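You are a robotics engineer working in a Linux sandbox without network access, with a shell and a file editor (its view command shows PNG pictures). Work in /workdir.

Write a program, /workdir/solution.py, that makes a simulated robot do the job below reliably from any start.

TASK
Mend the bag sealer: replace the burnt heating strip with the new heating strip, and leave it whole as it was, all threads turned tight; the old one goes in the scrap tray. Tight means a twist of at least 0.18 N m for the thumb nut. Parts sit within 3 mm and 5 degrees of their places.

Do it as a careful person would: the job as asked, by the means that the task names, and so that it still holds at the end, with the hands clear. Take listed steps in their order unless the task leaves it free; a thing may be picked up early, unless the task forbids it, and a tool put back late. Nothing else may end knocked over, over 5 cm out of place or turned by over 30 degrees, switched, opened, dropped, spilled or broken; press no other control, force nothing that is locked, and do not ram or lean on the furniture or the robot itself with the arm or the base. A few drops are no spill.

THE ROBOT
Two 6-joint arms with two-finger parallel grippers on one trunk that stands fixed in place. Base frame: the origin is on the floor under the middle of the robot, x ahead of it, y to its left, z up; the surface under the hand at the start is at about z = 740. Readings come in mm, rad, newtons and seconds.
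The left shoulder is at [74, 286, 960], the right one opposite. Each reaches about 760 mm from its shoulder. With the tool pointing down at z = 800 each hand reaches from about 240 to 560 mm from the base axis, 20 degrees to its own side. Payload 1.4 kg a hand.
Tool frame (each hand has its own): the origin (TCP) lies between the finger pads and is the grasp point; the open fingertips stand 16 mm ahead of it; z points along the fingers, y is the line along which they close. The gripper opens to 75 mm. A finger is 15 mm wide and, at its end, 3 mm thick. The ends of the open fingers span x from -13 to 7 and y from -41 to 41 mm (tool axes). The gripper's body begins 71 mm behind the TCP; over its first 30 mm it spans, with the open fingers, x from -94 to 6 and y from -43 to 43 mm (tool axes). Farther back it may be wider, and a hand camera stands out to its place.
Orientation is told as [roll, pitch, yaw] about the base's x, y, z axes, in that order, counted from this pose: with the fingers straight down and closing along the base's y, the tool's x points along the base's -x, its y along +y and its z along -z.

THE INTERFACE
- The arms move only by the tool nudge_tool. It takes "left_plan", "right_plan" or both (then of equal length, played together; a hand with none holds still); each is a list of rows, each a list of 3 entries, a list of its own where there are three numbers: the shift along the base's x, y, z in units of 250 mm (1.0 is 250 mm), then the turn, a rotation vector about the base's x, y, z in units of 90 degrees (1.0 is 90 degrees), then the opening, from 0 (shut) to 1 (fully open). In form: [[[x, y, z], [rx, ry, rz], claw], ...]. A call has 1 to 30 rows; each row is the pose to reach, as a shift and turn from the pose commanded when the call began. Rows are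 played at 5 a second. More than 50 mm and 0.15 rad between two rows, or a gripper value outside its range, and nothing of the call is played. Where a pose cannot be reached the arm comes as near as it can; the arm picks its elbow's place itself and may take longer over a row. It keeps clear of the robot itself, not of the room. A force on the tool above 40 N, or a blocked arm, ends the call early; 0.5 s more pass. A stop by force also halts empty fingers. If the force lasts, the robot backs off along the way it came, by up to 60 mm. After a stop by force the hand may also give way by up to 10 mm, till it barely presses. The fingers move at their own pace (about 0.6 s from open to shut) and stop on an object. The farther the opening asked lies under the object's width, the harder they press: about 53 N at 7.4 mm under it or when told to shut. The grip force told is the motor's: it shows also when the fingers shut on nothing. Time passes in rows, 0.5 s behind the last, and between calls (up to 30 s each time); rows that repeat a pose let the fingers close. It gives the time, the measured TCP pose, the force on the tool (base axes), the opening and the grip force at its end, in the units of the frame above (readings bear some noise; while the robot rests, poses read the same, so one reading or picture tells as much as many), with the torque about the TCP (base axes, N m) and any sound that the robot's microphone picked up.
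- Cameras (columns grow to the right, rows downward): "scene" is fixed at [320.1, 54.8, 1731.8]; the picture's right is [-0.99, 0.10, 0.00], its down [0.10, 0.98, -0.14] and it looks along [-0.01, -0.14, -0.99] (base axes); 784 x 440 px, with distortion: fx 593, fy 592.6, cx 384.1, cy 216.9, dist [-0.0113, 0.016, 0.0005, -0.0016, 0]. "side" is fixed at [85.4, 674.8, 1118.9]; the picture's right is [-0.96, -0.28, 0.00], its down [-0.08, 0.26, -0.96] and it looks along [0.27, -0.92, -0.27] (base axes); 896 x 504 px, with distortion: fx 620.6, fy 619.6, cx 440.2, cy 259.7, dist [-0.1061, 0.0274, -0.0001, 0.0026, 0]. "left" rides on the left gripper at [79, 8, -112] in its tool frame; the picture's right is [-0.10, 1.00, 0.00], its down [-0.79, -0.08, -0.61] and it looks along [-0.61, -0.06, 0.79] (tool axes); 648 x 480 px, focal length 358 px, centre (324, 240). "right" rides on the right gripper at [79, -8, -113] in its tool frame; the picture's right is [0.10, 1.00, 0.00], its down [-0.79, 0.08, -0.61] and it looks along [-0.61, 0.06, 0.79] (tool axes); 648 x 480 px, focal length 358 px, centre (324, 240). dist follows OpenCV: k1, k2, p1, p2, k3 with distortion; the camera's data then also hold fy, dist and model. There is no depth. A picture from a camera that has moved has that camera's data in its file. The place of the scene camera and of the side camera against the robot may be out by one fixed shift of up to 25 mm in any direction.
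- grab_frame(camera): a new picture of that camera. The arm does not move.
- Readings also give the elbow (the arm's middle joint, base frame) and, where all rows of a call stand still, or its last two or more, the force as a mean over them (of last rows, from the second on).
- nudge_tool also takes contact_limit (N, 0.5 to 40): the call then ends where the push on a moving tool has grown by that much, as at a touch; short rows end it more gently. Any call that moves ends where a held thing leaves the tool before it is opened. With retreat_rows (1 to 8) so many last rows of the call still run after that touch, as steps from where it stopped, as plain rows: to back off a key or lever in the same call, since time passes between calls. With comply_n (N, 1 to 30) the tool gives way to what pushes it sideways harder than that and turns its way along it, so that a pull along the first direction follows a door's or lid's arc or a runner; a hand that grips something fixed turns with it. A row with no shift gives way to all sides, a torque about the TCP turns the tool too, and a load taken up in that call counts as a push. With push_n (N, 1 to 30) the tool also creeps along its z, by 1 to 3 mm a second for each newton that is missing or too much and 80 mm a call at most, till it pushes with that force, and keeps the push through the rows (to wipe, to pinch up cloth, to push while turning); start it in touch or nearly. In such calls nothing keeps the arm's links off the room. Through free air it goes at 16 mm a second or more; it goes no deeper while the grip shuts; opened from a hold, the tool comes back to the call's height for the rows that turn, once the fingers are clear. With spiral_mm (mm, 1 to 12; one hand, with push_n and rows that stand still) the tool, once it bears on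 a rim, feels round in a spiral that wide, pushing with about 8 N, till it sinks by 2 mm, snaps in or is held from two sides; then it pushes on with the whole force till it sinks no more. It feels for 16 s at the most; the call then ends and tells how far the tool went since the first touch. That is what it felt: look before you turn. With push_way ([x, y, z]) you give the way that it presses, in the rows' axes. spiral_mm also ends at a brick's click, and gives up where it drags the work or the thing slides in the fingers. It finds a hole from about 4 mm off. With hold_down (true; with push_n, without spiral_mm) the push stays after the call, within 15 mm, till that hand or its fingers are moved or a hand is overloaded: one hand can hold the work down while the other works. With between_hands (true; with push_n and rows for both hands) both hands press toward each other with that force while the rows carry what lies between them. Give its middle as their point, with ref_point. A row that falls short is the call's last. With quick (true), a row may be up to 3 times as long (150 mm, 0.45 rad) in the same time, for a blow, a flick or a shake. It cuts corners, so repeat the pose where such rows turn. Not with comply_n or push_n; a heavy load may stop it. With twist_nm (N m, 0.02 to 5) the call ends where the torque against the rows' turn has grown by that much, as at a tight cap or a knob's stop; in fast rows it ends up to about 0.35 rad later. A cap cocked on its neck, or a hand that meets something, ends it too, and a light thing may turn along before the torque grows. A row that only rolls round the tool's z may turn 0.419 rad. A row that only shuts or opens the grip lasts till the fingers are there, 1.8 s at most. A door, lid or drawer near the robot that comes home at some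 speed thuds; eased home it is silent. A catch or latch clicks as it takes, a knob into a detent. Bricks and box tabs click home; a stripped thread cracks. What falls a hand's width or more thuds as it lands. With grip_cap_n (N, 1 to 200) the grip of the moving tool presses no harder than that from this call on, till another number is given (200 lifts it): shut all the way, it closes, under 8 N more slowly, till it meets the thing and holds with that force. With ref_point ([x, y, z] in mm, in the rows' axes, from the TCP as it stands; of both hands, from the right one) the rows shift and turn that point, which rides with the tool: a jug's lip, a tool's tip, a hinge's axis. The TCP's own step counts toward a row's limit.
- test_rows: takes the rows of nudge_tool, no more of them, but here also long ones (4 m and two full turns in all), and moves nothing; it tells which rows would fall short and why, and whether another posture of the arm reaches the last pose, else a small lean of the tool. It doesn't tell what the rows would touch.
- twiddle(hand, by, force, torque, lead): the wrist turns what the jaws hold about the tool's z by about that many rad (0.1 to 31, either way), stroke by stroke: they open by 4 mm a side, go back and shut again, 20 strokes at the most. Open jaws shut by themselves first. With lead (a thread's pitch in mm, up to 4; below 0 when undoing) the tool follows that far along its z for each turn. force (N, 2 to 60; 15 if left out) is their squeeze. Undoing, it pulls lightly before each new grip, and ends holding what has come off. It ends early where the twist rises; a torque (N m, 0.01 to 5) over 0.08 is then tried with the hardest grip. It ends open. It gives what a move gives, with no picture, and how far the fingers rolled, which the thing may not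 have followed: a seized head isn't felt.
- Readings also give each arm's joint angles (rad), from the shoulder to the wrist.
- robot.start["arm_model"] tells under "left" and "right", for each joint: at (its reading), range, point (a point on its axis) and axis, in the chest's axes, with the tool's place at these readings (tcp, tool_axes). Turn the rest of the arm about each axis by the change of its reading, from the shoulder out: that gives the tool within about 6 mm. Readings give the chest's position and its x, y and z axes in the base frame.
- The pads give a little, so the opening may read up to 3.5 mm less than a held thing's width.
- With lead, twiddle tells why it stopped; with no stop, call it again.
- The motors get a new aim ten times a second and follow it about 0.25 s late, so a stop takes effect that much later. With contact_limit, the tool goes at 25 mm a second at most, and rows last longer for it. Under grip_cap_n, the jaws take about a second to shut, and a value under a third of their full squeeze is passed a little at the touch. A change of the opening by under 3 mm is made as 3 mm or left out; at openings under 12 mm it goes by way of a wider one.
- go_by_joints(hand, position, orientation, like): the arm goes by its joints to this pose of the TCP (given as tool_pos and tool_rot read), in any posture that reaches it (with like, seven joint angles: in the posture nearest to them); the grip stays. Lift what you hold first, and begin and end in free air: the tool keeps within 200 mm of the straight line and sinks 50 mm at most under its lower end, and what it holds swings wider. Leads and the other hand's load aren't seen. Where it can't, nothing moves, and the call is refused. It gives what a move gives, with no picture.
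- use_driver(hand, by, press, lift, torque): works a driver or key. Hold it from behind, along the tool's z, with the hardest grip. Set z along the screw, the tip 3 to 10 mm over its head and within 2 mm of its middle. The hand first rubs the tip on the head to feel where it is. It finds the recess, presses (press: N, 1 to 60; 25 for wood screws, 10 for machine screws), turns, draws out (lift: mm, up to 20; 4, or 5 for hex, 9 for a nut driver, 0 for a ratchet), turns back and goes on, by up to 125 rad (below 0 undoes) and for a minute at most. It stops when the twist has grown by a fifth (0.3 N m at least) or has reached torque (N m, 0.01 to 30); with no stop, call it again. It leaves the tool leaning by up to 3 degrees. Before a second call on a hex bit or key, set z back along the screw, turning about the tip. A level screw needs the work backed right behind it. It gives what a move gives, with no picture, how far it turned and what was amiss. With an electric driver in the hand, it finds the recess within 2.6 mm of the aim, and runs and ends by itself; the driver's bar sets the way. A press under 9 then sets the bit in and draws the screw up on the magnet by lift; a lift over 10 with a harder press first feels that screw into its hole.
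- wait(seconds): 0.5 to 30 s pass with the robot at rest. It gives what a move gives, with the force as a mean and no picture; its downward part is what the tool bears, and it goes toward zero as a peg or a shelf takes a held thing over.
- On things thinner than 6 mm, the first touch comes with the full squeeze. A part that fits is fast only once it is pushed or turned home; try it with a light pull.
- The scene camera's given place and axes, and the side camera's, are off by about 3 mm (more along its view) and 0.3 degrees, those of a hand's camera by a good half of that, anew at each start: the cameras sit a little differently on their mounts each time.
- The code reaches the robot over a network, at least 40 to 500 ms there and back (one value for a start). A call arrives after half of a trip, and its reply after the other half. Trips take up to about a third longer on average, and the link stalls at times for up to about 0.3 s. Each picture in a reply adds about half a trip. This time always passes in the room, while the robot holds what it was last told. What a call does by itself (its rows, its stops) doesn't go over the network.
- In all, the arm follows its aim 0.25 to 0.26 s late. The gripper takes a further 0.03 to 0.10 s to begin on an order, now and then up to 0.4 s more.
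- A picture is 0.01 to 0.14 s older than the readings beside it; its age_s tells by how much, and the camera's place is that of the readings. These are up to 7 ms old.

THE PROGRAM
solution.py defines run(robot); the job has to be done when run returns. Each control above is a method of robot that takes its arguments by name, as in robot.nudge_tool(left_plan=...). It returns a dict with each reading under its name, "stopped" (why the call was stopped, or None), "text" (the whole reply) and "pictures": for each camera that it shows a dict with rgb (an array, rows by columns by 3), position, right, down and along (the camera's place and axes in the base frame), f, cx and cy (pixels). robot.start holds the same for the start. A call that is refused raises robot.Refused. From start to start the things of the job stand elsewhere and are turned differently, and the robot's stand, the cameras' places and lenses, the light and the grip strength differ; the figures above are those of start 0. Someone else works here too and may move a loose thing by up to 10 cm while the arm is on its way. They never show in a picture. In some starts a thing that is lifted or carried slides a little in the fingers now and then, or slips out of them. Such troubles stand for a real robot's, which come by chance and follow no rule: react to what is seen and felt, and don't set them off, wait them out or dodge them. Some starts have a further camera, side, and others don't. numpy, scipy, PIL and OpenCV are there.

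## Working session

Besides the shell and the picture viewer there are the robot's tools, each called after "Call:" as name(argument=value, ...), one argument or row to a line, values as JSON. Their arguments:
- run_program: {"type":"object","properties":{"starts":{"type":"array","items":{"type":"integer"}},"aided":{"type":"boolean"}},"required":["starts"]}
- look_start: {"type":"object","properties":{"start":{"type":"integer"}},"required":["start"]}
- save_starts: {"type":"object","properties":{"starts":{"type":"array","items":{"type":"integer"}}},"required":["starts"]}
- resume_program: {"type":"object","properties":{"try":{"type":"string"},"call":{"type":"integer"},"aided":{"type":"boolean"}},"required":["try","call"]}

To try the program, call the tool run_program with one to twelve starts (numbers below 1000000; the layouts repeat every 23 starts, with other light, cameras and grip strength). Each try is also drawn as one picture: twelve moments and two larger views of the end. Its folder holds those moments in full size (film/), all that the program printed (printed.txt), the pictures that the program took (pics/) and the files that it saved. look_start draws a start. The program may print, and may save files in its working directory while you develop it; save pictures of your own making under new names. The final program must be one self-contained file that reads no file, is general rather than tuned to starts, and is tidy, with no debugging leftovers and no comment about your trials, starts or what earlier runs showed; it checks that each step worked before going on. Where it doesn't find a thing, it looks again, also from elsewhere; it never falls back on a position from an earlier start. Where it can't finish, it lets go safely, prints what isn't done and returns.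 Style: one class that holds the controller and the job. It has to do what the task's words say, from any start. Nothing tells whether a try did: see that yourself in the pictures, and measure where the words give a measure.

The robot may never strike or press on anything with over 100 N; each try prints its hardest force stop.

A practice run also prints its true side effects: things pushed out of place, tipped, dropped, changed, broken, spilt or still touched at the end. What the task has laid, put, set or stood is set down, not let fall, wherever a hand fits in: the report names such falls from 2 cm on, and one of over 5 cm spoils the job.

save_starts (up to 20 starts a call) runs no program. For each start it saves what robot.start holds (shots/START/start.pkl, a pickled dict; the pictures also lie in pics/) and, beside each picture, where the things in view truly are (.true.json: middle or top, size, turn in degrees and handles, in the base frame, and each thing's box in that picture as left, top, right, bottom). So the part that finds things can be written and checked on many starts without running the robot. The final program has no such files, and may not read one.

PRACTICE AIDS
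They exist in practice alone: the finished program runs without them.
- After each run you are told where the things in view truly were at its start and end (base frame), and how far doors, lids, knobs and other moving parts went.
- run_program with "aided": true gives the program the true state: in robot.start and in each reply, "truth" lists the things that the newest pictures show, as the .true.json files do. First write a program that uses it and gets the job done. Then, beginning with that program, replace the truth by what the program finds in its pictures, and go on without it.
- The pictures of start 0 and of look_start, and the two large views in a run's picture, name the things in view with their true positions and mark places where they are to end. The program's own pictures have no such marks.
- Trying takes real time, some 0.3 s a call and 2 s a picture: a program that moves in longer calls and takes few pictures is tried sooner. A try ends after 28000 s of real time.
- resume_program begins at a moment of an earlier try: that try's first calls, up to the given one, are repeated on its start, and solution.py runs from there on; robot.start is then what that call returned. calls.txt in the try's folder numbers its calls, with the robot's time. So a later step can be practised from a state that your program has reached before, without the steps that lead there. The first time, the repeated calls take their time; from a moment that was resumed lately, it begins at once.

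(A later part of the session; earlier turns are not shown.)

```bash
cd /workdir && cat src/b_arm.py src/d_run.py src/z_dev.py fake.py
```

```text
# ---------------------------------------------------------------- the arms

SIDE = {"left": 1, "right": -1}
TIP = np.array([2.0, 0.0, 16.0])          # the middle between the fingertips, in the tool frame
DOWN = np.diag([-1.0, 1.0, -1.0])
BODY = [(np.eye(4), (-200, -600, 600), (160, 600, 839))] + [
    (frame((60, 300 * side, 0)), (-50, -55, 0), (62, 55, 1020)) for side in (1, -1)]


def hand_pose(tip, yaw, lean=0.0, tilt=0.0):
    """The tool with its fingertips at a point; they lean away from the camera and tilt sideways (degrees)."""
    axes = turn([0, 0, yaw]) @ turn([tilt * DEG, 0, 0]) @ turn([0, -lean * DEG, 0]) @ DOWN
    return frame(tip, axes) @ frame(-TIP)


def raised(pose, height):
    return frame(height * UP) @ pose


def step_to(start, goal):
    """The shift and the turn, along and about the base's axes, from one pose to another."""
    return np.r_[goal[:3, 3] - start[:3, 3], turn_of(goal[:3, :3] @ start[:3, :3].T)]


def stepped(pose, step):
    return frame(pose[:3, 3] + step[:3], turn(step[3:]) @ pose[:3, :3])


def between(start, goal, pace=35.0):
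    """Poses on the straight way from one pose to another."""
    step = step_to(start, goal)
    count = max(1, int(np.ceil(max(np.linalg.norm(step[:3]) / pace, np.linalg.norm(step[3:]) / 0.13))))
    return [stepped(start, step * i / count) for i in range(1, count + 1)]


def linkage(hand, pose):
    """The arm at a tool pose: a point on each joint's axis, the axes, and about how many mm it keeps off its limits."""
    x, z = pose[:3, 0], pose[:3, 2]
    base, wrist = np.array([60.0, 300 * SIDE[hand], 960]), at(pose, (-43.8, 0, -166.4))
    out, across, _ = turn([0, 0, np.arctan2(*(wrist - base)[1::-1])]).T
    pitch = np.arctan2(z @ out, z[2]) % (2 * np.pi)
    shoulder, crook = base + 20 * out, wrist - 74 * (np.sin(pitch) * out + np.cos(pitch) * UP)
    stretch = np.linalg.norm(crook - shoulder)
    knee = np.arccos(np.clip((stretch ** 2 - 264 ** 2 - 252.2 ** 2) / (2 * 264 * 252.2), -1, 1))
    upper = (np.arctan2((crook - shoulder) @ out, crook[2] - 960)
             - np.arctan2(252.2 * np.sin(knee), 264 + 252.2 * np.cos(knee)))
    elbow = shoulder + 264 * (np.sin(upper) * out + np.cos(upper) * UP)
    sway = np.cos(pitch) * out - np.sin(pitch) * UP
    roll = np.arctan2(-sway @ pose[:3, 1], sway @ x)
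    ease = min(503 - stretch, 200 * (2.7 - knee), 200 * (1.46 - abs(pitch - upper - knee - 0.24)), 200 * (1.97 - abs(roll)))
    return np.array([base, shoulder, elbow, crook, wrist, wrist]), np.array([UP, across, across, across, sway, z]), ease


def bend(hand, pose, offsets):
    """What takes a pose as the motors read it to the true one, when the joints are off by these angles."""
    points, axes, _ = linkage(hand, pose)
    whole = np.eye(4)
    for point, axis, angle in zip(points, axes, offsets):
        swing = turn(axis * angle)
        whole = whole @ frame(point - swing @ point, swing)
    return whole


def arm_balls(hand, pose, opening):
    """Balls (x, y, z, radius) that fill the hand and the arm."""
    finger = np.array([(2, -2, 10, 5), (0, 4, -12, 9), (-25, 2, -14, 7), (0, 12, -32, 11), (-48, 5, -32, 9),
                       (0, 21, -52, 13), (-45, 14, -55, 13), (-84, 6, -55, 12)], float) + (0, opening / 2, 0, 0)
    half = np.vstack([finger, (0, 31, -80, 18), (-84, 31, -80, 18)])
    balls = np.vstack([half, half * (1, -1, 1, 1), (79, 0, -112, 34), (35, 0, -112, 15), (-44, 0, -110, 40)])
    balls[:, :3] = at(pose, balls[:, :3])
    (_, _, elbow, crook, wrist, _), axes, _ = linkage(hand, pose)
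    links = [wrist, wrist + 60 * axes[4]] + [crook + (elbow - crook) * k for k in (0, 0.25, 0.5, 0.75)]
    return np.vstack([balls, np.column_stack([links, np.full(len(links), 42.0)])])


def gap(balls, blocks):
    """The least distance between balls and blocks (pose, low corner, high corner); one for each set of balls."""
    least = np.inf
    for pose, low, high in blocks:
        local = at(inv(pose), balls[..., :3])
        out = np.maximum(low - local, local - high)
        apart = np.linalg.norm(np.maximum(out, 0), axis=-1) + np.minimum(out.max(-1), 0) - balls[..., 3]
        least = np.minimum(least, apart.min(-1))
    return least

    def run(self):
        self.survey()
        self.unscrew("front")
        self.unscrew("rear")
        self.park("cover", self.ways_to_fit("cover"))
        tray = self.lying["scrap"]
        self.put(self.fetch("old", list(self.holds("old", [tray @ frame((0, 0, 9))], PARTS["old"].grips[:5]))).pose)
        self.fetch("new", self.ways_to_fit("new"))

    def ways_to_fit(self, name):
        return list(self.holds(name, [self.sealer() @ PARTS[name].seat], PARTS[name].grips[:3]))


def run(robot):
    Mender(robot).run()


# ================= DEV ONLY =================
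import pickle as _pk, time as _tm, functools as _ft, os as _os, traceback as _tb
_log = open('log.txt', 'w'); _n = [0]; _M = [None]
np.set_printoptions(suppress=True, linewidth=200)
def L(*a):
    m = _M[0]
    print('%6.1f #%d' % (m.state['time'] if m else 0, _n[0]), *[np.round(x, 2) if isinstance(x, (np.ndarray, float, np.floating)) else x for x in a], file=_log, flush=True)
def pp(T): return '%s %s' % (T[:3, 3].round(1), (Rotation.from_matrix(T[:3, :3]).as_euler('xyz') / DEG).round(1))
def tw(T): return (twist(T) / (1, 1, 1, DEG, DEG, DEG)).round(2)
class _Rb:
    def __init__(s, r): s._r = r; s.start = r.start; s.Refused = r.Refused; s.truth = None
    def __getattr__(s, k):
        f = getattr(s._r, k)
        def g(**kw):
            _n[0] += 1; o = f(**kw)
            if o.get('truth'): s.truth = o['truth']
            if 'time' in o and k != 'grab_frame':
                h = 'left' if 'left_plan' in kw or kw.get('hand') == 'left' else 'right'
                ex = [l[:200] for l in o['text'].split('\n') if not l.startswith(('left_', 'right_', 'chest', 'time', 'left joints', 'right joints'))]
                rows = kw.get(h + '_plan', [[[0] * 3, [0] * 3, 0]])
                print('%6.1f #%d   %s %s n%d d%s r%s %s -> %s F%s M%s w%.1f %.0fN %s' % (o['time'], _n[0], k[:5], h[0], len(rows), (np.array(rows[-1][0]) * 250).round(1), (np.array(rows[-1][1]) * 90).round(1),
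                      {a: b for a, b in kw.items() if 'plan' not in a} or '', o[h + '_tool_pos'], o[h + '_force'], o[h + '_moment'], o[h + '_grip_width'], o[h + '_finger_force'], ex or ''), file=_log, flush=True)
            return o
        return g
_locate = locate; _k = [0]
def locate(view, model, guess, spread, about=(0, 0, 0), span=0, swing=0):
    f = _locate(view, model, guess, spread, about, span, swing); _k[0] += 1
    L('  locate', _k[0], model.__qualname__.split('.')[0], 'span', span, 'share', f.share, 'chg', f.change / (1, 1, 1, DEG, DEG, DEG), 'sd', np.sqrt(np.diag(f.doubt)) / (1, 1, 1, DEG, DEG, DEG))
    im = np.clip(view.rgb[..., ::-1] * 1.1, 0, 255).astype('u1'); im[view.blind > 0, 2] = np.maximum(im[view.blind > 0, 2], 70)
    for p, g, s in zip(f.pixels, f.good, f.shown):
        if s: cv2.circle(im, (int(p[0] * 16), int(p[1] * 16)), 8, (0, 255, 0) if g else (0, 0, 255), -1, cv2.LINE_AA, 4)
    cv2.imwrite('fit%03d.jpg' % _k[0], im)
    return f
def _wrap(name):
    f = getattr(Mender, name)
    @_ft.wraps(f)
    def g(self, *a, **kw):
        if not name.startswith('see'): L('>', name, *[x for x in a if isinstance(x, str)])
        t = _tm.process_time()
        try: r = f(self, *a, **kw)
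        except Setback as e:
            if not hasattr(e, 'seen'): L('!! SETBACK', name, e); e.seen = 1
            raise
        if name == 'see_sealer' and 0: L('   belief', self.belief[:12] / DEG, self.belief[12:] / (1, 1, DEG), 'resid', tw(inv(self.sealer()) @ r))
        if name == 'see_held': L('   held', pp(self.held.pose))
        if name == 'plan_turning': L('   plan', r.hand, 'lean', np.arccos(-r.grip[2, 2]) / DEG, r.low / DEG, r.high / DEG)
        if name == 'way_to_park': L('   spot', r[0].hand, pp(r[1]), 'cpu', _tm.process_time() - t)
        if name == 'survey': L('   shift', self.shift, 'mount', self.mount['left'], self.mount['right'], {k: pp(v) for k, v in self.lying.items()})
        if name in _CK:
            self._t = self.state['time']; _pk.dump({k: v for k, v in vars(self).items() if k not in ('robot', 'state')}, open('ck%d.pkl' % _n[0], 'wb')); L('CHECKPOINT', name, _n[0])
        return r
    setattr(Mender, name, g)
_CK = ('survey', 'unscrew', 'put', 'install', 'screw_on', 'lift', 'start_nut')
for _x in _CK + ('see_sealer', 'see_held', 'plan_turning', 'way_to_park', 'approach', 'park', 'fetch', 'regroup', 'tighten'):
    if hasattr(Mender, _x): _wrap(_x)
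_RESUME = None; _TODO = None
def run(robot):
    r = _Rb(robot)
    if _RESUME:
        import glob
        def dist(f):
            d = _pk.load(open(f, 'rb'))
            return sum(np.linalg.norm(d['sent'][h][:3, 3] - robot.start[h + '_tool_pos']) for h in SIDE) + (abs(d['_t'] - robot.start['time']) * 10 if '_t' in d else 0)
        f = min([f for pat in _RESUME for f in glob.glob('/workdir/runs/' + pat + '.pkl')], key=dist); print('resume', f[14:], round(dist(f), 1))
        m = Mender.__new__(Mender); m.__dict__.update(_pk.load(open(f, 'rb'))); m.robot, m.state = r, robot.start; _n[0] = int(f.split('ck')[-1][:-4])
    else: m = Mender(r)
    _M[0] = m
    try: (_TODO or Mender.run)(m)
    except Exception as e:
        _tb.print_exc(file=_log); _log.flush(); print('EXC', repr(e)[:300])
    print('cpu %.0f' % _tm.process_time())
"""Dry run of the planning with a kinematic stand-in for the robot (dev only)."""
import sys, pickle, json, glob, time, numpy as np
from types import SimpleNamespace as NS
src=''.join(open('/workdir/src/'+f).read() for f in ('a_vision.py','b_arm.py','c_job.py','d_run.py'))
S=NS(); G={}; exec(compile(src,'sol','exec'),G); globals().update(G)
def truth(s):
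    d={}
    for f in glob.glob(f'/workdir/shots/{s}/**/*.true.json',recursive=True):
        for t in json.load(open(f))['things']:
            if 'centre' in t: d.setdefault(t['name'],t)
    return d
class Fake(Mender):
    def __init__(self,s):
        st=pickle.load(open(f'/workdir/shots/{s}/start.pkl','rb')); self.now={}
        self.state=st
        self.now={h:Mender.reading(self,h) for h in SIDE}
        Mender.__init__(self,NS(start=st)); self.T=truth(s); self.notes=[]; self.rows=0
    def reading(self,h): return self.now[h]
    def play(self,hand,poses,openings=None,touching=False,**o):
        openings=np.broadcast_to(self.opening[hand] if openings is None else openings,len(poses)); self.opening[hand]=float(openings[-1])
        for p in poses:
            if not linkage(hand,p)[2]: self.notes.append('limit'); break
        self.now[hand]=self.sent[hand]=poses[-1]; self.rows+=len(poses)+3.5
        self.state=dict(self.state); self.state[f'{hand}_grip_width']=max(self.opening[hand],self.width)
    width=24
    def grasp(self,name,hand,pose): self.width=2*PARTS[name].half[1]-1; Mender.grasp(self,name,hand,pose); self.width=24; self.notes.append(f'{name}:{hand[0]}{np.degrees(np.arccos(-self.tool(hand)[2,2])):.0f}')
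    def check_grip(self): pass
    def look(self,hand): return None
    def see_sealer(self,v,span=8): return self.sealer()
    def see_part(self,v,name,guess): return guess
    def see_held(self,v): pass
    def comes_off(self,hand): return True
    def plan_turning(self,name):
        p=Mender.plan_turning(self,name); self.notes.append(f'{name}:{p.hand[0]}{np.degrees(np.arccos(-p.grip[2,2])):.0f}/{np.degrees(p.high-p.low):.0f}'); return p
    def put(self,pose): self.notes.append('->(%.0f,%.0f,%.0f)'%(*pose[:2,3],np.degrees(yaw_of(pose)))); Mender.put(self,pose)
    def look_over(self):
        for h in SIDE: self.play(h,[HOME[h]])
        v=make_view(self.robot.start['pictures']['scene']); v.rgb[:]=150; self.overview=v
    def survey(self):
        self.look_over(); T=self.T; c=T['strip cover']
        self.belief[12:]=*c['centre'][:2],np.radians(c['yaw']+180)
        for k,n in (('spares','spares tray'),('scrap','scrap tray')): self.lying[k]=flat((*T[n]['centre'][:2],744),np.radians(T[n]['yaw']))
        n=T['new heating strip']; self.lying['new']=flat((*n['centre'][:2],n['centre'][2]+4.5),np.radians(n['yaw']))
if __name__=='__main__':
    for s in (map(int,sys.argv[1:]) if sys.argv[1:] else range(23)):
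        m=Fake(s); t=time.process_time()
        try: m.run(); r='ok'
        except Setback as e: r='SETBACK '+str(e)
        print(s,r,' '.join(m.notes),'t%.0f cpu%.0f'%(m.rows*.2,time.process_time()-t),flush=True)
```

```bash
cd /workdir && sed -n 1,330p src/c_job.py
```

```text
# ---------------------------------------------------------------- the job

def part(title, model, pattern, half, depth, seat, catch, grips):
    """half: half its length and width; depth: its height; seat: its place on the sealer;
    catch: how high over its seat it is when a stud begins to enter it."""
    xs = np.linspace(half[1] - half[0], half[0] - half[1], 12 if half[0] > 20 else 1)
    return SimpleNamespace(title=title, model=model, pattern=pattern, half=half, depth=depth, seat=frame(seat),
                           catch=catch, hole=np.array([0 if half[0] == half[1] else -STUD_X, 0, -depth / 2]), grips=grips, round=half[0] == half[1], opening=37 if half[0] == half[1] else min(2 * half[1] + 11, 32),
                           hull=box((-half[0], half[0]), (-half[1], half[1]), (-depth, 0)),
                           balls=np.array([(x, 0, -depth / 2, half[1]) for x in xs]))


def bar_grips(depth):
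    """Ways to hold a bar near its hole at -x, the best first. Only level ones can set it on the studs."""
    ways = [(lean, 0) for lean in (0, 10, -10, 20, 30)] + [(0, side * tilt) for tilt in (10, 15, 20, 24) for side in (1, -1)]
    return [hand_pose((40 - STUD_X, 0, 2 - depth + 0.12 * abs(tilt)), 0, lean, tilt) for lean, tilt in ways]


NUT_GRIPS = [hand_pose((0, 0, 5 * np.sin(lean * DEG) - 10), 0, lean) for lean in (15, 10, 20, 25, 5, 30, 0, 35)]
PARTS = dict(
    old=part("burnt strip", old_strip_model, PATTERNS["old"], (118, 7), 9, (0, 0, 9), 22, bar_grips(9)),
    new=part("new strip", new_strip_model, PATTERNS["new"], (118, 7), 9, (0, 0, 9), 22, bar_grips(9)),
    cover=part("strip cover", cover_model, PATTERNS["cover"], (123, 12), 11, (0, 0, 12), 12, bar_grips(11)),
    rear=part("rear nut", nut_model, PATTERNS["nut"], (13, 13), 14, (-STUD_X, 0, 26), 10, NUT_GRIPS),
    front=part("front nut", nut_model, PATTERNS["nut"], (13, 13), 14, (STUD_X, 0, 26), 10, NUT_GRIPS))
HOME = {"left": hand_pose((230, 400, 975), 0.4), "right": hand_pose((235, -340, 975), 0)}
HOVER, OVER_STUDS = 28.0, 42.0
TRAYS = ("spares", "scrap")
TRAY_WALLS = [((-160, y - 2, -4), (160, y + 2, 12)) for y in (-53, 53)] + [((x - 2, -55, -4), (x + 2, 55, 12)) for x in (-158, 158)]


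class Setback(Exception):
    """A step went wrong and can be tried again."""


class Mender:
    """The controller and the job."""

    def __init__(self, robot):
        self.robot, self.state = robot, robot.start
        self.opening = dict(left=75.0, right=75.0)
        self.sent = {hand: self.reading(hand) for hand in SIDE}    # the reading that the last command stands for
        self.camera = {hand: inv(self.reading(hand)) @ make_view(robot.start["pictures"][hand]).pose for hand in SIDE}
        self.mount = {hand: np.zeros(3) for hand in SIDE}    # how far each hand's camera sits from its given place
        self.shift = np.zeros(3)                             # the same for the scene camera
        # Each arm's joint offsets, then the sealer's x, y and yaw, with their covariance.
        self.belief = np.zeros(15)
        self.doubt = np.diag(np.r_[np.tile([1.2, 1.5, 1.8, 2.5, 1.5, 3.0], 2) * DEG, 25, 25, DEG] ** 2)
        self.lying = {}                                      # poses of the trays and of the loose parts
        self.fitted = {"old": 0.0, "cover": 0.0, "rear": 0.0, "front": 0.0}    # each one's height over its seat
        self.held = None
        self.overview = None

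    # ------------------------------------------------------------ where the hands and the things are

    def reading(self, hand):
        return frame(self.state[f"{hand}_tool_pos"], Rotation.from_euler("xyz", self.state[f"{hand}_tool_rot"]).as_matrix() @ DOWN)

    def bent(self, hand, reading, belief=None):
        first = 0 if hand == "left" else 6
        return bend(hand, reading, (self.belief if belief is None else belief)[first:first + 6])

    def tool(self, hand):
        reading = self.reading(hand)
        return self.bent(hand, reading) @ reading

    def aim(self, hand):
        return self.bent(hand, self.sent[hand]) @ self.sent[hand]

    def as_read(self, hand, pose):
        return inv(self.bent(hand, inv(self.bent(hand, pose)) @ pose)) @ pose

    def sealer(self, belief=None):
        x, y, yaw = (self.belief if belief is None else belief)[12:]
        return flat((x, y, TABLE + RAIL), yaw)

    def place_of(self, name):
        return raised(self.sealer() @ PARTS[name].seat, self.fitted[name]) if name in self.fitted else self.lying[name]

    def sealer_blocks(self):
        sealer = self.sealer()
        return [(sealer, (-188, -43, -RAIL), (132, 43, -2)), (sealer, (-110, 0, -65), (60, 54, -25)),
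                (sealer, (-194, -32, 0), (-152, 32, 50)),
                (sealer @ frame((-172, 0, 37), turn([0, 40 * DEG, 0])), (-340, -26, -24), (0, 26, 26))]

    def blocks(self, but=(), studs=False):
        """What stands in the way, the table first, apart from the parts named."""
        parts = [name for name in [*self.fitted, *self.lying] if name in PARTS and name not in but]
        return ([(np.eye(4), (0, -900, 0), (1000, 900, TABLE - 2))] + self.sealer_blocks()
                + [(self.place_of(name), PARTS[name].hull[0], PARTS[name].hull[-1]) for name in parts]
                + [(self.lying[tray], low, high) for tray in TRAYS if tray in self.lying for low, high in TRAY_WALLS]
                + [(self.sealer(), (x - 3, -3, 0), (x + 3, 3, STUD_TOP)) for x in (-STUD_X, STUD_X) if studs])

    def room(self, hand, pose, opening, blocks):
        """How far the arm keeps from the things at a pose; below 0 also where it can't get."""
        ease = linkage(hand, pose)[2]
        if ease < -25:
            return ease
        reading = self.as_read(hand, pose)
        ease = min(linkage(hand, reading)[2], gap(arm_balls(hand, reading, opening)[:-4], BODY))
        return ease if ease < 0 else gap(arm_balls(hand, pose, opening), blocks)

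    # ------------------------------------------------------------ moving

    def play(self, hand, poses, openings=None, touching=False, **options):
        """Take a hand through poses, five a second. Returns why the robot stopped, if it did.

        What the hand falls short in free air is made up for from the next move on: wholly after a
        long move, where it is sag, and in part after a short one, where it is mostly friction.
        """
        openings = np.broadcast_to(self.opening[hand] if openings is None else openings, len(poses))
        self.opening[hand] = float(openings[-1])
        for first in range(0, len(poses), 22):
            sent, aims = self.sent[hand], [self.as_read(hand, pose) for pose in poses[first:first + 22]]
            steps = [step_to(sent, aim) for aim in aims]
            rows = [[(step[:3] / 250).tolist(), (step[3:] / (90 * DEG)).tolist(), float(opening) / 75]
                    for step, opening in zip(steps, openings[first:])]
            self.state = self.robot.nudge_tool(**{f"{hand}_plan": rows}, **options)
            share = np.r_[np.full(3, min(1, 0.4 + np.linalg.norm(steps[-1][:3]) / 120)), 1, 1, 1]
            share = 1 if self.state["stopped"] else 0 if touching else share
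            self.sent[hand] = stepped(aims[-1], share * step_to(aims[-1], self.reading(hand)))
            if self.state["stopped"]:
                break
        self.check_grip()
        return self.state["stopped"]

    def check_grip(self):
        if self.held and self.state[f"{self.held.hand}_grip_width"] < 2 * PARTS[self.held.name].half[1] - 6.5:
            name, self.held = self.held.name, None
            raise Setback(f"the {PARTS[name].title} slipped out of the fingers")

    def go(self, hand, pose, opening=None, step=35.0, **options):
        return self.play(hand, between(self.aim(hand), pose, step) + [pose], opening, **options)

    def off(self, hand, pose):
        """From the fingertips to where they would be at a pose."""
        return at(pose, TIP) - at(self.tool(hand), TIP)

    def settle(self, hand, pose, within, opening=None, step=12.0):
        for _ in range(4):
            self.go(hand, pose, opening, step)
            if np.linalg.norm(self.off(hand, pose)[:2]) < within:
                break

    def set_fingers(self, hand, opening):
        self.play(hand, [self.aim(hand)] * 3, opening, True)

    def aloft(self, hand, pose):
        """The pose lifted over the sealer, and drawn in as far as the arm needs for that."""
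        pose = raised(pose, max(0, TABLE + RAIL + 65 - at(pose, TIP)[2]))
        inward = np.array([60, 300 * SIDE[hand], pose[2, 3]]) - pose[:3, 3]
        ways = [frame(inward * k / np.linalg.norm(inward)) @ pose for k in range(0, 120, 10)]
        return next((way for way in ways if linkage(hand, self.as_read(hand, way))[2] > 0), pose)

    def route(self, hand, start, goal, opening, held):
        """The shortest way through free air that has room, as poses, or None."""
        blocks = self.blocks([held.name] if held else [], True)

        def room(pose):
            least = self.room(hand, pose, opening, blocks)
            if held:
                balls = PARTS[held.name].balls.copy()
                balls[:, :3] = at(pose @ held.pose, balls[:, :3])
                least = min(least, gap(balls, blocks + BODY) + 4)
            return least

        hubs = [hand_pose((x, y * SIDE[hand], 930), yaw) for x, y in ((310, 150), (300, 300), (330, 0))
                for yaw in (-0.5 * SIDE[hand], yaw_of(goal) + np.pi)]
        up, over = self.aloft(hand, start), self.aloft(hand, goal)
        needed, best = max(0, min(14, room(start) - 2, room(goal) - 2)), (min(0, room(start) - 2), None)
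        for stops in [[goal], [up, goal], [over, goal], [up, over, goal]] + [[up, hub, over, goal] for hub in hubs]:
            legs = list(zip([start] + stops, stops))
            least = min(room(pose) for leg in legs for pose in between(*leg, 15))
            best = max(best, (least, [pose for leg in legs for pose in between(*leg)] + [goal]), key=lambda entry: entry[0])
            if least >= needed:
                break
        return best[1]

    def travel(self, hand, goal, opening=None):
        other = "left" if hand == "right" else "right"
        if goal is not HOME[hand] and np.linalg.norm(self.off(other, HOME[other])) > 30:
            self.travel(other, HOME[other])
        held = self.held if self.held and self.held.hand == hand else None
        width = 2 * PARTS[held.name].half[1] if held else max(self.opening[hand], opening or 0)
        poses = self.route(hand, self.aim(hand), goal, width, held)
        if not poses:
            raise Setback(f"no free way for the {hand} hand")
        if self.play(hand, poses, opening) or np.linalg.norm(self.off(hand, goal)) > 20:
            raise Setback(f"the {hand} arm was stopped on its way")

    def lower(self, hand, pose):
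        """Go down to a pose, pressing with a few newtons at most. Returns how far above it the hand came to rest."""
        extra = 0
        for _ in range(3):
            self.go(hand, raised(pose, -extra), step=4.0, touching=True, contact_limit=15)
            above = -self.off(hand, pose)[2]
            if above < 1.8 or extra >= 8:
                break
            extra = min(8, extra + above)
        return above

    # ------------------------------------------------------------ seeing

    def look(self, hand):
        view = make_view(self.robot.grab_frame(camera=hand)["pictures"][hand])
        view.hand, view.reading = hand, view.pose @ inv(self.camera[hand])
        self.aim_view(view)
        view.blind |= shade(view, [at(view.tool, hull) for hull in finger_hulls(self.state[f"{hand}_grip_width"])], 3)
        return view

    def aim_view(self, view):
        view.tool = self.bent(view.hand, view.reading) @ view.reading
        view.pose = view.tool @ frame(self.mount[view.hand]) @ self.camera[view.hand]

    def find_mount(self, hand):
        """Measure how the hand's camera sits, by where it sees the open fingertips."""
        view = make_view(self.robot.grab_frame(camera=hand)["pictures"][hand])
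        view.pose = self.camera[hand]
        found = locate(view, finger_model(self.state[f"{hand}_grip_width"]), np.eye(4), (2, 2, 2, 0.01, 0.01, 0.01), span=4)
        if found.share > 0.3:
            self.mount[hand] = -found.pose[:3, 3]

    def sealer_edges(self):
        bar = next((name for name in ("cover", "new", "old") if name in self.fitted), None)
        return sealer_model(bar, {end: 26 + self.fitted[name] if name in self.fitted else None
                                  for end, name in ((-1, "rear"), (1, "front"))})

    def see_sealer(self, view, span=8):
        """Find the sealer in a hand's view and learn the arm's offsets from it. Returns its pose as that view has it."""
        guess, hand = self.sealer(), view.hand
        about = np.array([np.clip(at(inv(guess), view.tool[:3, 3])[0], -STUD_X, STUD_X), 0, 0])
        found = locate(view, self.sealer_edges(), guess, (15, 15, 6, 3, 3, 4), about, span, span // 5)
        if found.share < 0.6:
            if span < 30:
                return self.see_sealer(view, 32)
            raise Setback("the sealer isn't where it was")
        as_read = inv(self.bent(hand, view.reading)) @ found.pose

        def miss(belief):
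            seen = self.bent(hand, view.reading, belief) @ as_read
            return twist(frame(-about) @ inv(self.sealer(belief)) @ seen @ frame(about))

        now = miss(self.belief)
        slopes = np.column_stack([(miss(self.belief + 1e-5 * e) - now) / 1e-5 for e in np.eye(15)])
        noise = found.doubt + np.diag(np.r_[0.6, 0.6, 0.8, np.full(3, 0.25 * DEG)] ** 2)
        self.doubt += np.diag(np.r_[np.full(12, 0.03 * DEG), 0.2, 0.2, 0.05 * DEG] ** 2)
        if now @ np.linalg.solve(slopes @ self.doubt @ slopes.T + noise, now) > 30:
            self.doubt[12:, 12:] += np.diag([20, 20, 5 * DEG]) ** 2
        gain = self.doubt @ slopes.T @ np.linalg.inv(slopes @ self.doubt @ slopes.T + noise)
        self.belief -= gain @ now
        self.doubt -= gain @ slopes @ self.doubt
        self.aim_view(view)
        return self.bent(hand, view.reading) @ as_read

    def see_part(self, view, name, guess):
        """Find a part that lies near the guess, by the end that is under the hand."""
        thing = PARTS[name]
        about = (0, 0, 0) if thing.round else (-90, 0, 0)
        for span in (8, 30):
            found = locate(view, thing.model, guess, (15, 15, 2.5, 0.6, 0.6, 0.01 if thing.round else 5),
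                           about, span, 0 if thing.round else span // 4)
            if found.share > 0.6:
                return found.pose
        raise Setback(f"the {thing.title} isn't where it was")

    def see_held(self, view):
        """Measure how the part sits in the fingers, and hide it from what else is sought in the view."""
        thing = PARTS[self.held.name]
        guess = view.tool @ self.held.pose
        spread = (2, 0.6, 1.0, 1.5, 3, 0.01) if thing.round else (4, 0.6, 2, 2, 4, 0.8)
        found = locate(view, thing.model, guess, spread, at(inv(self.held.pose), TIP), 0 if thing.round else 8)
        if found.share < 0.45:
            raise Setback(f"the {thing.title} sits askew in the fingers")
        self.held.pose = inv(view.tool) @ found.pose
        view.blind |= shade(view, [at(found.pose, drum(0, 13, (-14, 0)) if thing.round else thing.hull)])

    def look_over(self):
        """With both hands out of the way, take the scene camera's view of the table."""
        for hand in SIDE:
            if np.linalg.norm(self.off(hand, HOME[hand])) > 30:
                self.travel(hand, HOME[hand])
        view = make_view(self.robot.grab_frame(camera="scene")["pictures"]["scene"])
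        view.pose[:3, 3] += self.shift
        for hand in SIDE:
            view.blind |= shade(view, [ball[:3] + box(*[(-ball[3], ball[3])] * 3) for ball in arm_balls(hand, self.tool(hand), 75)])
        self.overview = view

    def spot_sealer(self):
        """The sealer's pose in the scene camera's view."""
        places = search(self.overview, PATTERNS["sealer"], TABLE + RAIL, (450, -100), (200, 280), np.arange(0, 360, 4) * DEG)
        tries = [locate(self.overview, self.sealer_edges(), place, (10, 10, 12, 0.3, 0.3, 3), span=10, swing=3) for place in places[:1]]
        if not tries or tries[0].share < 0.4:
            raise Setback("the sealer isn't to be seen")
        return tries[0].pose

    def spot_tray(self, name):
        places = search(self.overview, PATTERNS[name], TABLE + 12, (370, 0), (230, 420), np.arange(0, 180, 2) * DEG)
        if places:
            self.lying[name] = raised(places[0], -8)

    def floor_at(self, point):
        """The height of what a loose part lies on there."""
        trays = [self.lying[name] for name in TRAYS if name in self.lying]
        return TABLE + 4 * any(np.all(abs(at(inv(tray), point)[:2]) < (160, 55)) for tray in trays)

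    def spot_part(self, name):
        """Find a loose part in the scene camera's view; of several like it, the one nearest to where it was."""
        thing, view, last = PARTS[name], SimpleNamespace(**vars(self.overview)), self.lying.pop(name, None)
        others = [other for other in self.lying if other in PARTS]
        view.blind = view.blind | shade(view, [at(pose, box(*zip(low, high))) for pose, low, high in self.sealer_blocks()]
                                        + [at(self.lying[other], PARTS[other].hull) for other in others], 0)
        places = search(view, thing.pattern, TABLE + 2 + thing.depth, (380, -30), (230, 430),
                        [0] if thing.round else np.arange(0, 180, 2) * DEG)
        tries = [locate(view, thing.model, raised(place, self.floor_at(place[:3, 3]) - TABLE - 2),
                        (5, 5, 0.5, 0.1, 0.1, 2), span=6, swing=0 if thing.round else 2) for place in places]
        best = max(tries, default=None, key=lambda found: found.share + (
            0.3 if last is not None and np.linalg.norm(found.pose[:3, 3] - last[:3, 3]) < 20 else 0))
        if best and best.share > 0.35:
            self.lying[name] = level(best.pose, (0, 0, 0))

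    def find_things(self):
        """Find the trays and the loose parts anew, and the sealer if it has moved."""
        self.look_over()
        seen = self.spot_sealer()
        change = np.r_[seen[:2, 3], yaw_of(seen)] - self.belief[12:]
        if np.hypot(*change[:2]) > 8 or abs(wrap(change[2])) > 2.5 * DEG:
            self.belief[12:] += change
            self.doubt[12:, 12:] += np.diag([5, 5, DEG]) ** 2
```

```bash
cd /workdir && sed -n 330,640p src/c_job.py
```

```text
            self.doubt[12:, 12:] += np.diag([5, 5, DEG]) ** 2
        for name in TRAYS:
            self.spot_tray(name)
        for name in PARTS:
            if name not in self.fitted:
                self.spot_part(name)

    def survey(self):
        """Find the things, and learn how the cameras and the arms are off."""
        for hand in SIDE:
            self.play(hand, between(self.tool(hand), HOME[hand]) + [HOME[hand]], 75)
            self.find_mount(hand)
        self.look_over()
        seen = self.spot_sealer()
        self.belief[12:] = *seen[:2, 3], yaw_of(seen)
        for hand, name in (("left", "front"), ("right", "rear")):
            for height, swing, inward in ((70, 0, 30), (45, 35, 0)):
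                nut = self.place_of(name)[:3, 3]
                yaw = np.arctan2(nut[1] - 300 * SIDE[hand], nut[0] - 60)
                ways = (hand_pose(nut + height * UP - back * turn([0, 0, yaw])[:, 0], yaw - swing * DEG * SIDE[hand], 15)
                        for back in range(inward, 200, 10))
                self.travel(hand, next(way for way in ways if self.room(hand, way, 75, self.blocks()) > 15))
                self.see_sealer(self.look(hand), 32)
        self.look_over()
        self.shift += self.sealer()[:3, 3] - self.spot_sealer()[:3, 3]
        self.find_things()

    # ------------------------------------------------------------ planning

    def hover(self, name, pose):
        """How high a part has to be over that pose to be carried freely."""
        return OVER_STUDS if pose[2, 3] > TABLE + RAIL and not PARTS[name].round else HOVER

    def way_to_hold(self, hand, name, pose, grip):
        """Of the equal turns of a part at that pose, one in which the hand can hold it with that grip, or None."""
        thing, blocks = PARTS[name], self.blocks([name, "old", "new", "cover"] if pose[2, 3] > TABLE + RAIL else [name])
        ways = [pose @ flat((0, 0, 0), np.pi * k) for k in (0, 1)]
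        if thing.round:
            yaw = np.arctan2(pose[1, 3] - 300 * SIDE[hand], pose[0, 3] - 60)
            ways = [flat(pose[:3, 3], yaw + k * DEG) for k in (0, 25, -25, 50, -50, 75, -75)]
        return next((way for way in ways if all(self.room(hand, raised(way @ grip, height), thing.opening, blocks[1:]) > 1.5
                                                for height in (0, self.hover(name, pose)))), None)

    def holds(self, name, poses, grips):
        """Each (hand, grip, pose) by which a part can be held at one of the poses."""
        for grip in grips:
            for hand in ("right", "left"):
                way = next((way for way in (self.way_to_hold(hand, name, pose, grip) for pose in poses) if way is not None), None)
                if way is not None:
                    yield SimpleNamespace(hand=hand, grip=grip, pose=way)

    def free_spots(self, name, near):
        """Places on the table or in the spares tray where a part can lie with room around it, the nearest first."""
        thing = PARTS[name]
        places, maps, seen = top_view(self.overview, TABLE, (390, -20), (240, 440), 5)
        bare = ((maps["table"] + maps["green"] > 0.5) & seen & (places[..., 0] < 565)).astype(np.uint8)
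        clear = cv2.distanceTransform(cv2.morphologyEx(bare, cv2.MORPH_CLOSE, np.ones((3, 3), np.uint8)), cv2.DIST_L2, 3) * 5
        yaws = [0] if thing.round else yaw_of(self.sealer()) + np.arange(-90, 90, 15) * DEG
        points = places[::3, ::3][clear[::3, ::3] > 20] + thing.depth * UP
        poses = np.repeat([flat((0, 0, 0), yaw) for yaw in yaws], len(points), axis=0)
        poses[:, :3, 3] = np.tile(points, (len(yaws), 1))
        balls = np.tile(thing.balls, (len(poses), 1, 1))
        balls[..., :3] = thing.balls[:, :3] @ poses[:, :3, :3].transpose(0, 2, 1) + poses[:, None, :3, 3]
        cells = (balls[..., 1::-1] - places[0, 0, 1::-1]) / 5
        barred = [(self.sealer(), (-460, -50, -RAIL), (-150, 50, 0)), (self.lying["scrap"], (-160, -55, -4), (160, 55, 12))]
        free = np.minimum(gap(balls, self.blocks([name])[1:] + barred + BODY), sample(clear, cells).min(1) - thing.half[1])
        cost = np.linalg.norm(poses[:, :2, 3] - near[:2, 3], axis=1) - 5 * np.minimum(free, 35) - 60 * abs(poses[:, :3, 0] @ near[:3, 0])
        return (raised(poses[i], self.floor_at(poses[i, :3, 3]) - TABLE) for i in np.argsort(cost) if free[i] > 12)

    def way_to_park(self, name, takes, then=None):
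        """A free spot and the one of the ways to take the part that can put it there.

        then: ways to hold it, one of which must be able to take it from that spot.
        """
        for take in takes:
            start = raised(take.pose @ take.grip, self.hover(name, take.pose))
            held = SimpleNamespace(name=name, pose=inv(take.grip))
            for spot in self.free_spots(name, take.pose):
                way = self.way_to_hold(take.hand, name, spot, take.grip)
                if (way is not None and self.room(take.hand, raised(way @ take.grip, 60), 32, self.blocks()) > 20
                        and (then is None or any(self.way_to_hold(hold.hand, name, spot, hold.grip) is not None for hold in then))
                        and self.route(take.hand, start, raised(way @ take.grip, HOVER), 24, held)):
                    return take, way
        raise Setback(f"no place to put the {PARTS[name].title} down")

    def plan_turning(self, name):
        """The hand, the grip and the range of yaws with which a nut is best turned on its stud."""
        seat, blocks, best = self.sealer() @ PARTS[name].seat, self.blocks(PARTS), None
        for hand in SIDE:
            ahead = np.arctan2(seat[1, 3] - 300 * SIDE[hand], seat[0, 3] - 60)
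            for rank, grip in enumerate(NUT_GRIPS):
                def fits(yaw, heights):
                    return all(self.room(hand, raised(flat(seat[:3, 3], yaw) @ grip, height), 37, blocks) > 6 for height in heights)

                if not fits(ahead, (0, HOVER + THREAD)):
                    continue
                low, high = (ahead + side * 5 * DEG * next(k for k in range(17) if k == 16 or not fits(ahead + side * (k + 1) * 5 * DEG, (2, 10 + 5 * side)))
                             for side in (-1, 1))
                score = min(high - low, 2.4) - 0.1 * rank - 0.05 * np.hypot(*(seat[:2, 3] - (60, 300 * SIDE[hand]))) / 100
                if high - low > 0.6 and (not best or score > best.score):
                    spare = max(0, high - low - 2.4) / 2
                    best = SimpleNamespace(hand=hand, grip=grip, low=low + spare, high=high - spare, score=score,
                                           pose=flat(seat[:3, 3], ahead))
        if not best:
            raise Setback(f"no hand can turn the {PARTS[name].title}")
        return best

    # ------------------------------------------------------------ taking and putting

    def approach(self, name, take):
        """Bring the open fingers around a part, looking first. Returns the part's pose as the hand has it."""
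        thing, hand, pose = PARTS[name], take.hand, take.pose
        for _ in range(3):
            self.travel(hand, raised(pose @ take.grip, HOVER), thing.opening + 8)
            view = self.look(hand)
            if name in self.fitted:
                seen = raised(self.see_sealer(view) @ thing.seat, self.fitted[name])
            else:
                seen = self.see_part(view, name, pose)
                self.lying[name] = flat(seen[:3, 3], yaw_of(seen))
            turned = 0 if thing.round else wrap(2 * (yaw_of(seen) - yaw_of(pose))) / 2
            before, pose = pose, flat(seen[:3, 3], yaw_of(pose) + turned)
            if np.linalg.norm(at(pose @ take.grip, TIP) - at(before @ take.grip, TIP)) < 7 and abs(turned) < 4 * DEG:
                break
        if not thing.round:
            pose[2, 3] += (at(seen, at(inv(seen), at(pose @ take.grip, TIP)) * (1, 1, 0)) - pose[:3, 3])[2]
        self.settle(hand, raised(pose @ take.grip, thing.depth + 5), 1.8, thing.opening)
        if self.lower(hand, pose @ take.grip) > 3:
            raise Setback(f"the fingers don't get around the {thing.title}")
        return pose

    def grasp(self, name, hand, pose):
        """Shut the fingers on a part that lies between them at that pose."""
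        self.set_fingers(hand, 0)
        if not -5 < self.state[f"{hand}_grip_width"] - 2 * PARTS[name].half[1] < 2.5:
            raise Setback(f"the fingers missed the {PARTS[name].title}")
        self.hold(name, hand, pose)

    def hold(self, name, hand, pose):
        """Note that the shut fingers hold a part that was at that pose, and have drawn it to their middle."""
        held = inv(self.tool(hand)) @ pose
        if not PARTS[name].round:
            held = frame((0, 0, 0), turn([0, 0, wrap(np.pi - yaw_of(held))])) @ held
        held[1, 3] -= at(held, at(inv(held), TIP) * (0 if PARTS[name].round else (1, 0, 1)))[1]
        self.held = SimpleNamespace(name=name, hand=hand, pose=held)

    def lift(self):
        """Lift the held part clear of where it lay."""
        hand, name = self.held.hand, self.held.name
        self.lying[name] = self.place_of(name)
        self.fitted.pop(name, None)
        self.go(hand, raised(self.tool(hand), self.hover(name, self.lying[name])), step=4.0)
        del self.lying[name]

    def put(self, pose):
        """Set the held part down at a pose."""
        hand, name = self.held.hand, self.held.name
        self.travel(hand, raised(pose @ inv(self.held.pose), HOVER))
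        self.see_held(self.look(hand))
        goal = pose @ inv(self.held.pose)
        self.go(hand, raised(goal, 14), step=12.0)
        if self.lower(hand, raised(goal, -1)) > 7:
            raise Setback(f"something is under the {PARTS[name].title}")
        self.lying[name] = pose
        self.let_go()

    def let_go(self):
        hand, thing, self.held = self.held.hand, PARTS[self.held.name], None
        self.play(hand, [self.tool(hand)] * 2, None, True)
        self.set_fingers(hand, thing.opening)
        self.go(hand, raised(self.tool(hand), HOVER), step=10.0)

    def fetch(self, name, ends):
        """Take a part in one of the given ways to hold it at its goal; if need be, by way of a free spot.

        Returns that way.
        """
        if not ends:
            raise Setback(f"no hand can bring the {PARTS[name].title} to its place")
        for _ in range(2):
            for end in ends:
                way = self.way_to_hold(end.hand, name, self.place_of(name), end.grip)
                if way is not None:
                    self.grasp(name, end.hand, self.approach(name, SimpleNamespace(hand=end.hand, grip=end.grip, pose=way)))
                    self.lift()
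                    return end
            self.park(name, ends)
        raise Setback(f"the {PARTS[name].title} can't be taken")

    def park(self, name, then):
        """Move a part to a free spot from which one of those ways to hold it can take it."""
        take, spot = self.way_to_park(name, self.holds(name, [self.place_of(name)], PARTS[name].grips), then)
        self.grasp(name, take.hand, self.approach(name, take))
        self.lift()
        self.put(spot)

    # ------------------------------------------------------------ nuts

    def swing(self, plan, point, yaw, opening, pace=0.22, **options):
        """Set the fingers, then turn the hand about a nut's axis to a yaw, by so many radians a row."""
        middle = (plan.low + plan.high) / 2
        now = middle + wrap(yaw_of(self.aim(plan.hand) @ inv(plan.grip)) - middle)
        yaws = np.linspace(now, yaw, int(abs(yaw - now) / pace) + 2)[1:]
        poses = [self.aim(plan.hand)] + [flat(point, each) @ plan.grip for each in [*yaws, yaw]]
        stopped = self.play(plan.hand, poses, opening, opening < 26, quick=pace > 0.14, **options)
        if opening < 26 and self.state[f"{plan.hand}_grip_width"] < 21:
            raise Setback("the fingers missed the nut")
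        return stopped

    def comes_off(self, hand):
        """Pull lightly at the gripped nut, and tell whether it has left its stud."""
        before, aim = self.tool(hand), self.aim(hand)
        for pull, rise in ((10, 2.5), (18, 9)):
            self.go(hand, raised(aim, pull), step=2.5, touching=True)
            if -self.off(hand, before)[2] < rise:
                self.go(hand, aim, step=4.0, touching=True)
                return False
        return True

    def unscrew(self, name):
        """Turn a nut off its stud and put it on the table."""
        plan = self.plan_turning(name)
        hand, thing = plan.hand, PARTS[name]
        _, spot = self.way_to_park(name, [plan])
        point = self.approach(name, plan)[:3, 3]
        for _ in range(60):
            self.swing(plan, point, plan.low, thing.opening)
            rise = min(PITCH * (plan.high - plan.low) / (2 * np.pi), THREAD - self.fitted[name])
            self.fitted[name] += rise
            point = point + rise * UP
            self.swing(plan, point, plan.high, 17)
            before = self.tool(hand)
            if self.fitted[name] > THREAD - 0.4 and self.comes_off(hand):
                self.hold(name, hand, self.tool(hand) @ inv(before) @ flat(point, plan.high))
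                del self.fitted[name]
                self.go(hand, raised(plan.pose @ plan.grip, HOVER + THREAD))
                return self.put(spot)
        raise Setback(f"the {thing.title} doesn't come off")

    # ------------------------------------------------------------ onto the studs

    def sight(self, goal):
        """Look at the held part and the sealer together. Returns the goal on the sealer as the hand has it."""
        thing, view = PARTS[self.held.name], self.look(self.held.hand)
        self.see_held(view)
        seat = self.see_sealer(view) @ thing.seat
        yaw = yaw_of(goal) + (0 if thing.round else wrap(2 * (yaw_of(seat) - yaw_of(goal))) / 2)
        return level(seat @ flat((0, 0, 0), yaw - yaw_of(seat)), thing.hole)

    def hole_off(self, goal):
        """From the held part's near hole to where it is at a goal."""
        hole = PARTS[self.held.name].hole
        return at(goal, hole) - at(self.tool(self.held.hand) @ self.held.pose, hole)

    def carry(self, poses, **options):
        """Take the held part through poses."""
        hand, poses = self.held.hand, [pose @ inv(self.held.pose) for pose in poses]
        return self.play(hand, between(self.aim(hand), poses[0], 5.0) + poses[1:] + poses[-1:], **options)

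    def onto_stud(self, goal, tilt):
        """Bring the held part's near hole down over its stud, its far end tilted up. Returns the goal, seen anew."""
        thing = PARTS[self.held.name]

        def over(height, shift=(0, 0, 0)):
            return frame(shift) @ raised(goal, height) @ frame(thing.hole, turn([0, -tilt, 0])) @ frame(-thing.hole)

        for attempt in range(5):
            for _ in range(3):
                self.carry([over(thing.catch + 4)])
                goal = self.sight(goal)
                L('   above', self.hole_off(goal))
                if np.linalg.norm(self.hole_off(goal)[:2]) < 1.0:
                    break
            for radius in (0.8, 2.5 + 0.5 * attempt):
                self.carry([over(thing.catch - min(k - 3, 7), radius * np.array([np.cos(k), np.sin(k), 0]) * (k < 14))
                            for k in range(0 if radius < 1 else 8, 15)], touching=True)
                goal = self.sight(goal)
                L('   down', radius, self.hole_off(goal))
                if -self.hole_off(goal)[2] < thing.catch - 2.5 and np.linalg.norm(self.hole_off(goal)[:2]) < 2:
                    return goal
        raise Setback(f"the {thing.title} doesn't go onto its stud")

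    def install(self, name, goal):
        """Put a bar onto both studs."""
        thing, hand = PARTS[name], self.held.hand
        self.travel(hand, raised(goal, OVER_STUDS) @ inv(self.held.pose))
        tilt = 3 * DEG
        goal = self.onto_stud(self.sight(goal), tilt)
        poses = []
        for k in range(22):
            down = min(1, k / 16)
            near = thing.catch - 7 - down * 3
            far = thing.catch - 7 + 2 * STUD_X * tilt - down * (2 * STUD_X * tilt + 4)
            sway = 0.7 * DEG * np.sin(k * np.pi / 3) * (3 <= k < 19)
            poses.append(raised(goal, near) @ frame(thing.hole, turn([0, 0, sway]) @ turn([0, (near - far) / 2 / STUD_X, 0])) @ frame(-thing.hole))
        self.carry(poses, touching=True)
        goal = self.sight(goal)
        L('   both', tw(inv(goal) @ self.tool(hand) @ self.held.pose))
        self.carry([raised(goal, -1)], touching=True)
        goal = self.sight(goal)
        L('   seat', tw(inv(goal) @ self.tool(hand) @ self.held.pose))
        self.fitted[name] = 0.0
        self.let_go()
        view = self.look(hand)
        seen = self.see_sealer(view)
        L('   after', tw(inv(level(seen @ thing.seat @ flat((0, 0, 0), yaw_of(goal) - yaw_of(seen)), thing.hole)) @ self.see_part(view, name, goal)))
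```

```bash
cd /workdir && cat x3.txt; ls runs | tail -20
```

```text
name='front'; plan=m.plan_turning(name); hand=plan.hand; thing=PARTS[name]
try: m.fetch(name,[plan])
except Setback: m.find_things(); L({k:pp(v) for k,v in m.lying.items()}); m.fetch(name,[plan])
m.travel(hand, raised(plan.pose, HOVER) @ inv(m.held.pose))
goal=m.onto_stud(m.sight(plan.pose),0)
def nut():
    return [(t['centre'],t['yaw'],t['tilt']) for t in m.robot.truth if t['name']=='thumb nut' and t['centre'][2]>800] if m.robot.truth else None
for d in (8,-8,0):
    m.carry([frame((d,0,0))@raised(goal,3)],touching=True); L('RES probe',d,m.hole_off(goal))
point=goal[:3,3]+2*UP
m.held=None
m.swing(plan,point,plan.high,17); L('RES',nut())
for k in range(22):
    m.swing(plan,point,plan.low,17 if k<12 else 22.5,0.22 if k<12 else 0.14); 
    M=m.state[hand+'_moment']; z=m.tool(hand)[2,3]; e=step_to(m.tool(hand),m.aim(hand))
    m.robot.grab_frame(camera='scene') if k%3==0 or k>12 else 0
    L('RES',k,nut(),'M',M,'lag',e[5]/DEG,'z',z,m.state[hand+'_finger_force'])
    if abs(M[2])>0.5: break
    if k<3: L('RES off',m.comes_off(hand))
    point=point-(0.3 if k>3 else 0)*UP+(1*UP if k<3 else 0)
    m.swing(plan,point,plan.high,37)
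011_start9
012_start4
013_start14
013_start16
013_start2
013_start20
013_start4
013_start9
014_start14
014_start20
014_start31
015_start14
015_start2
015_start20
015_start4
015_start9
016_start4
017_start4
018_start4
019_start4
```

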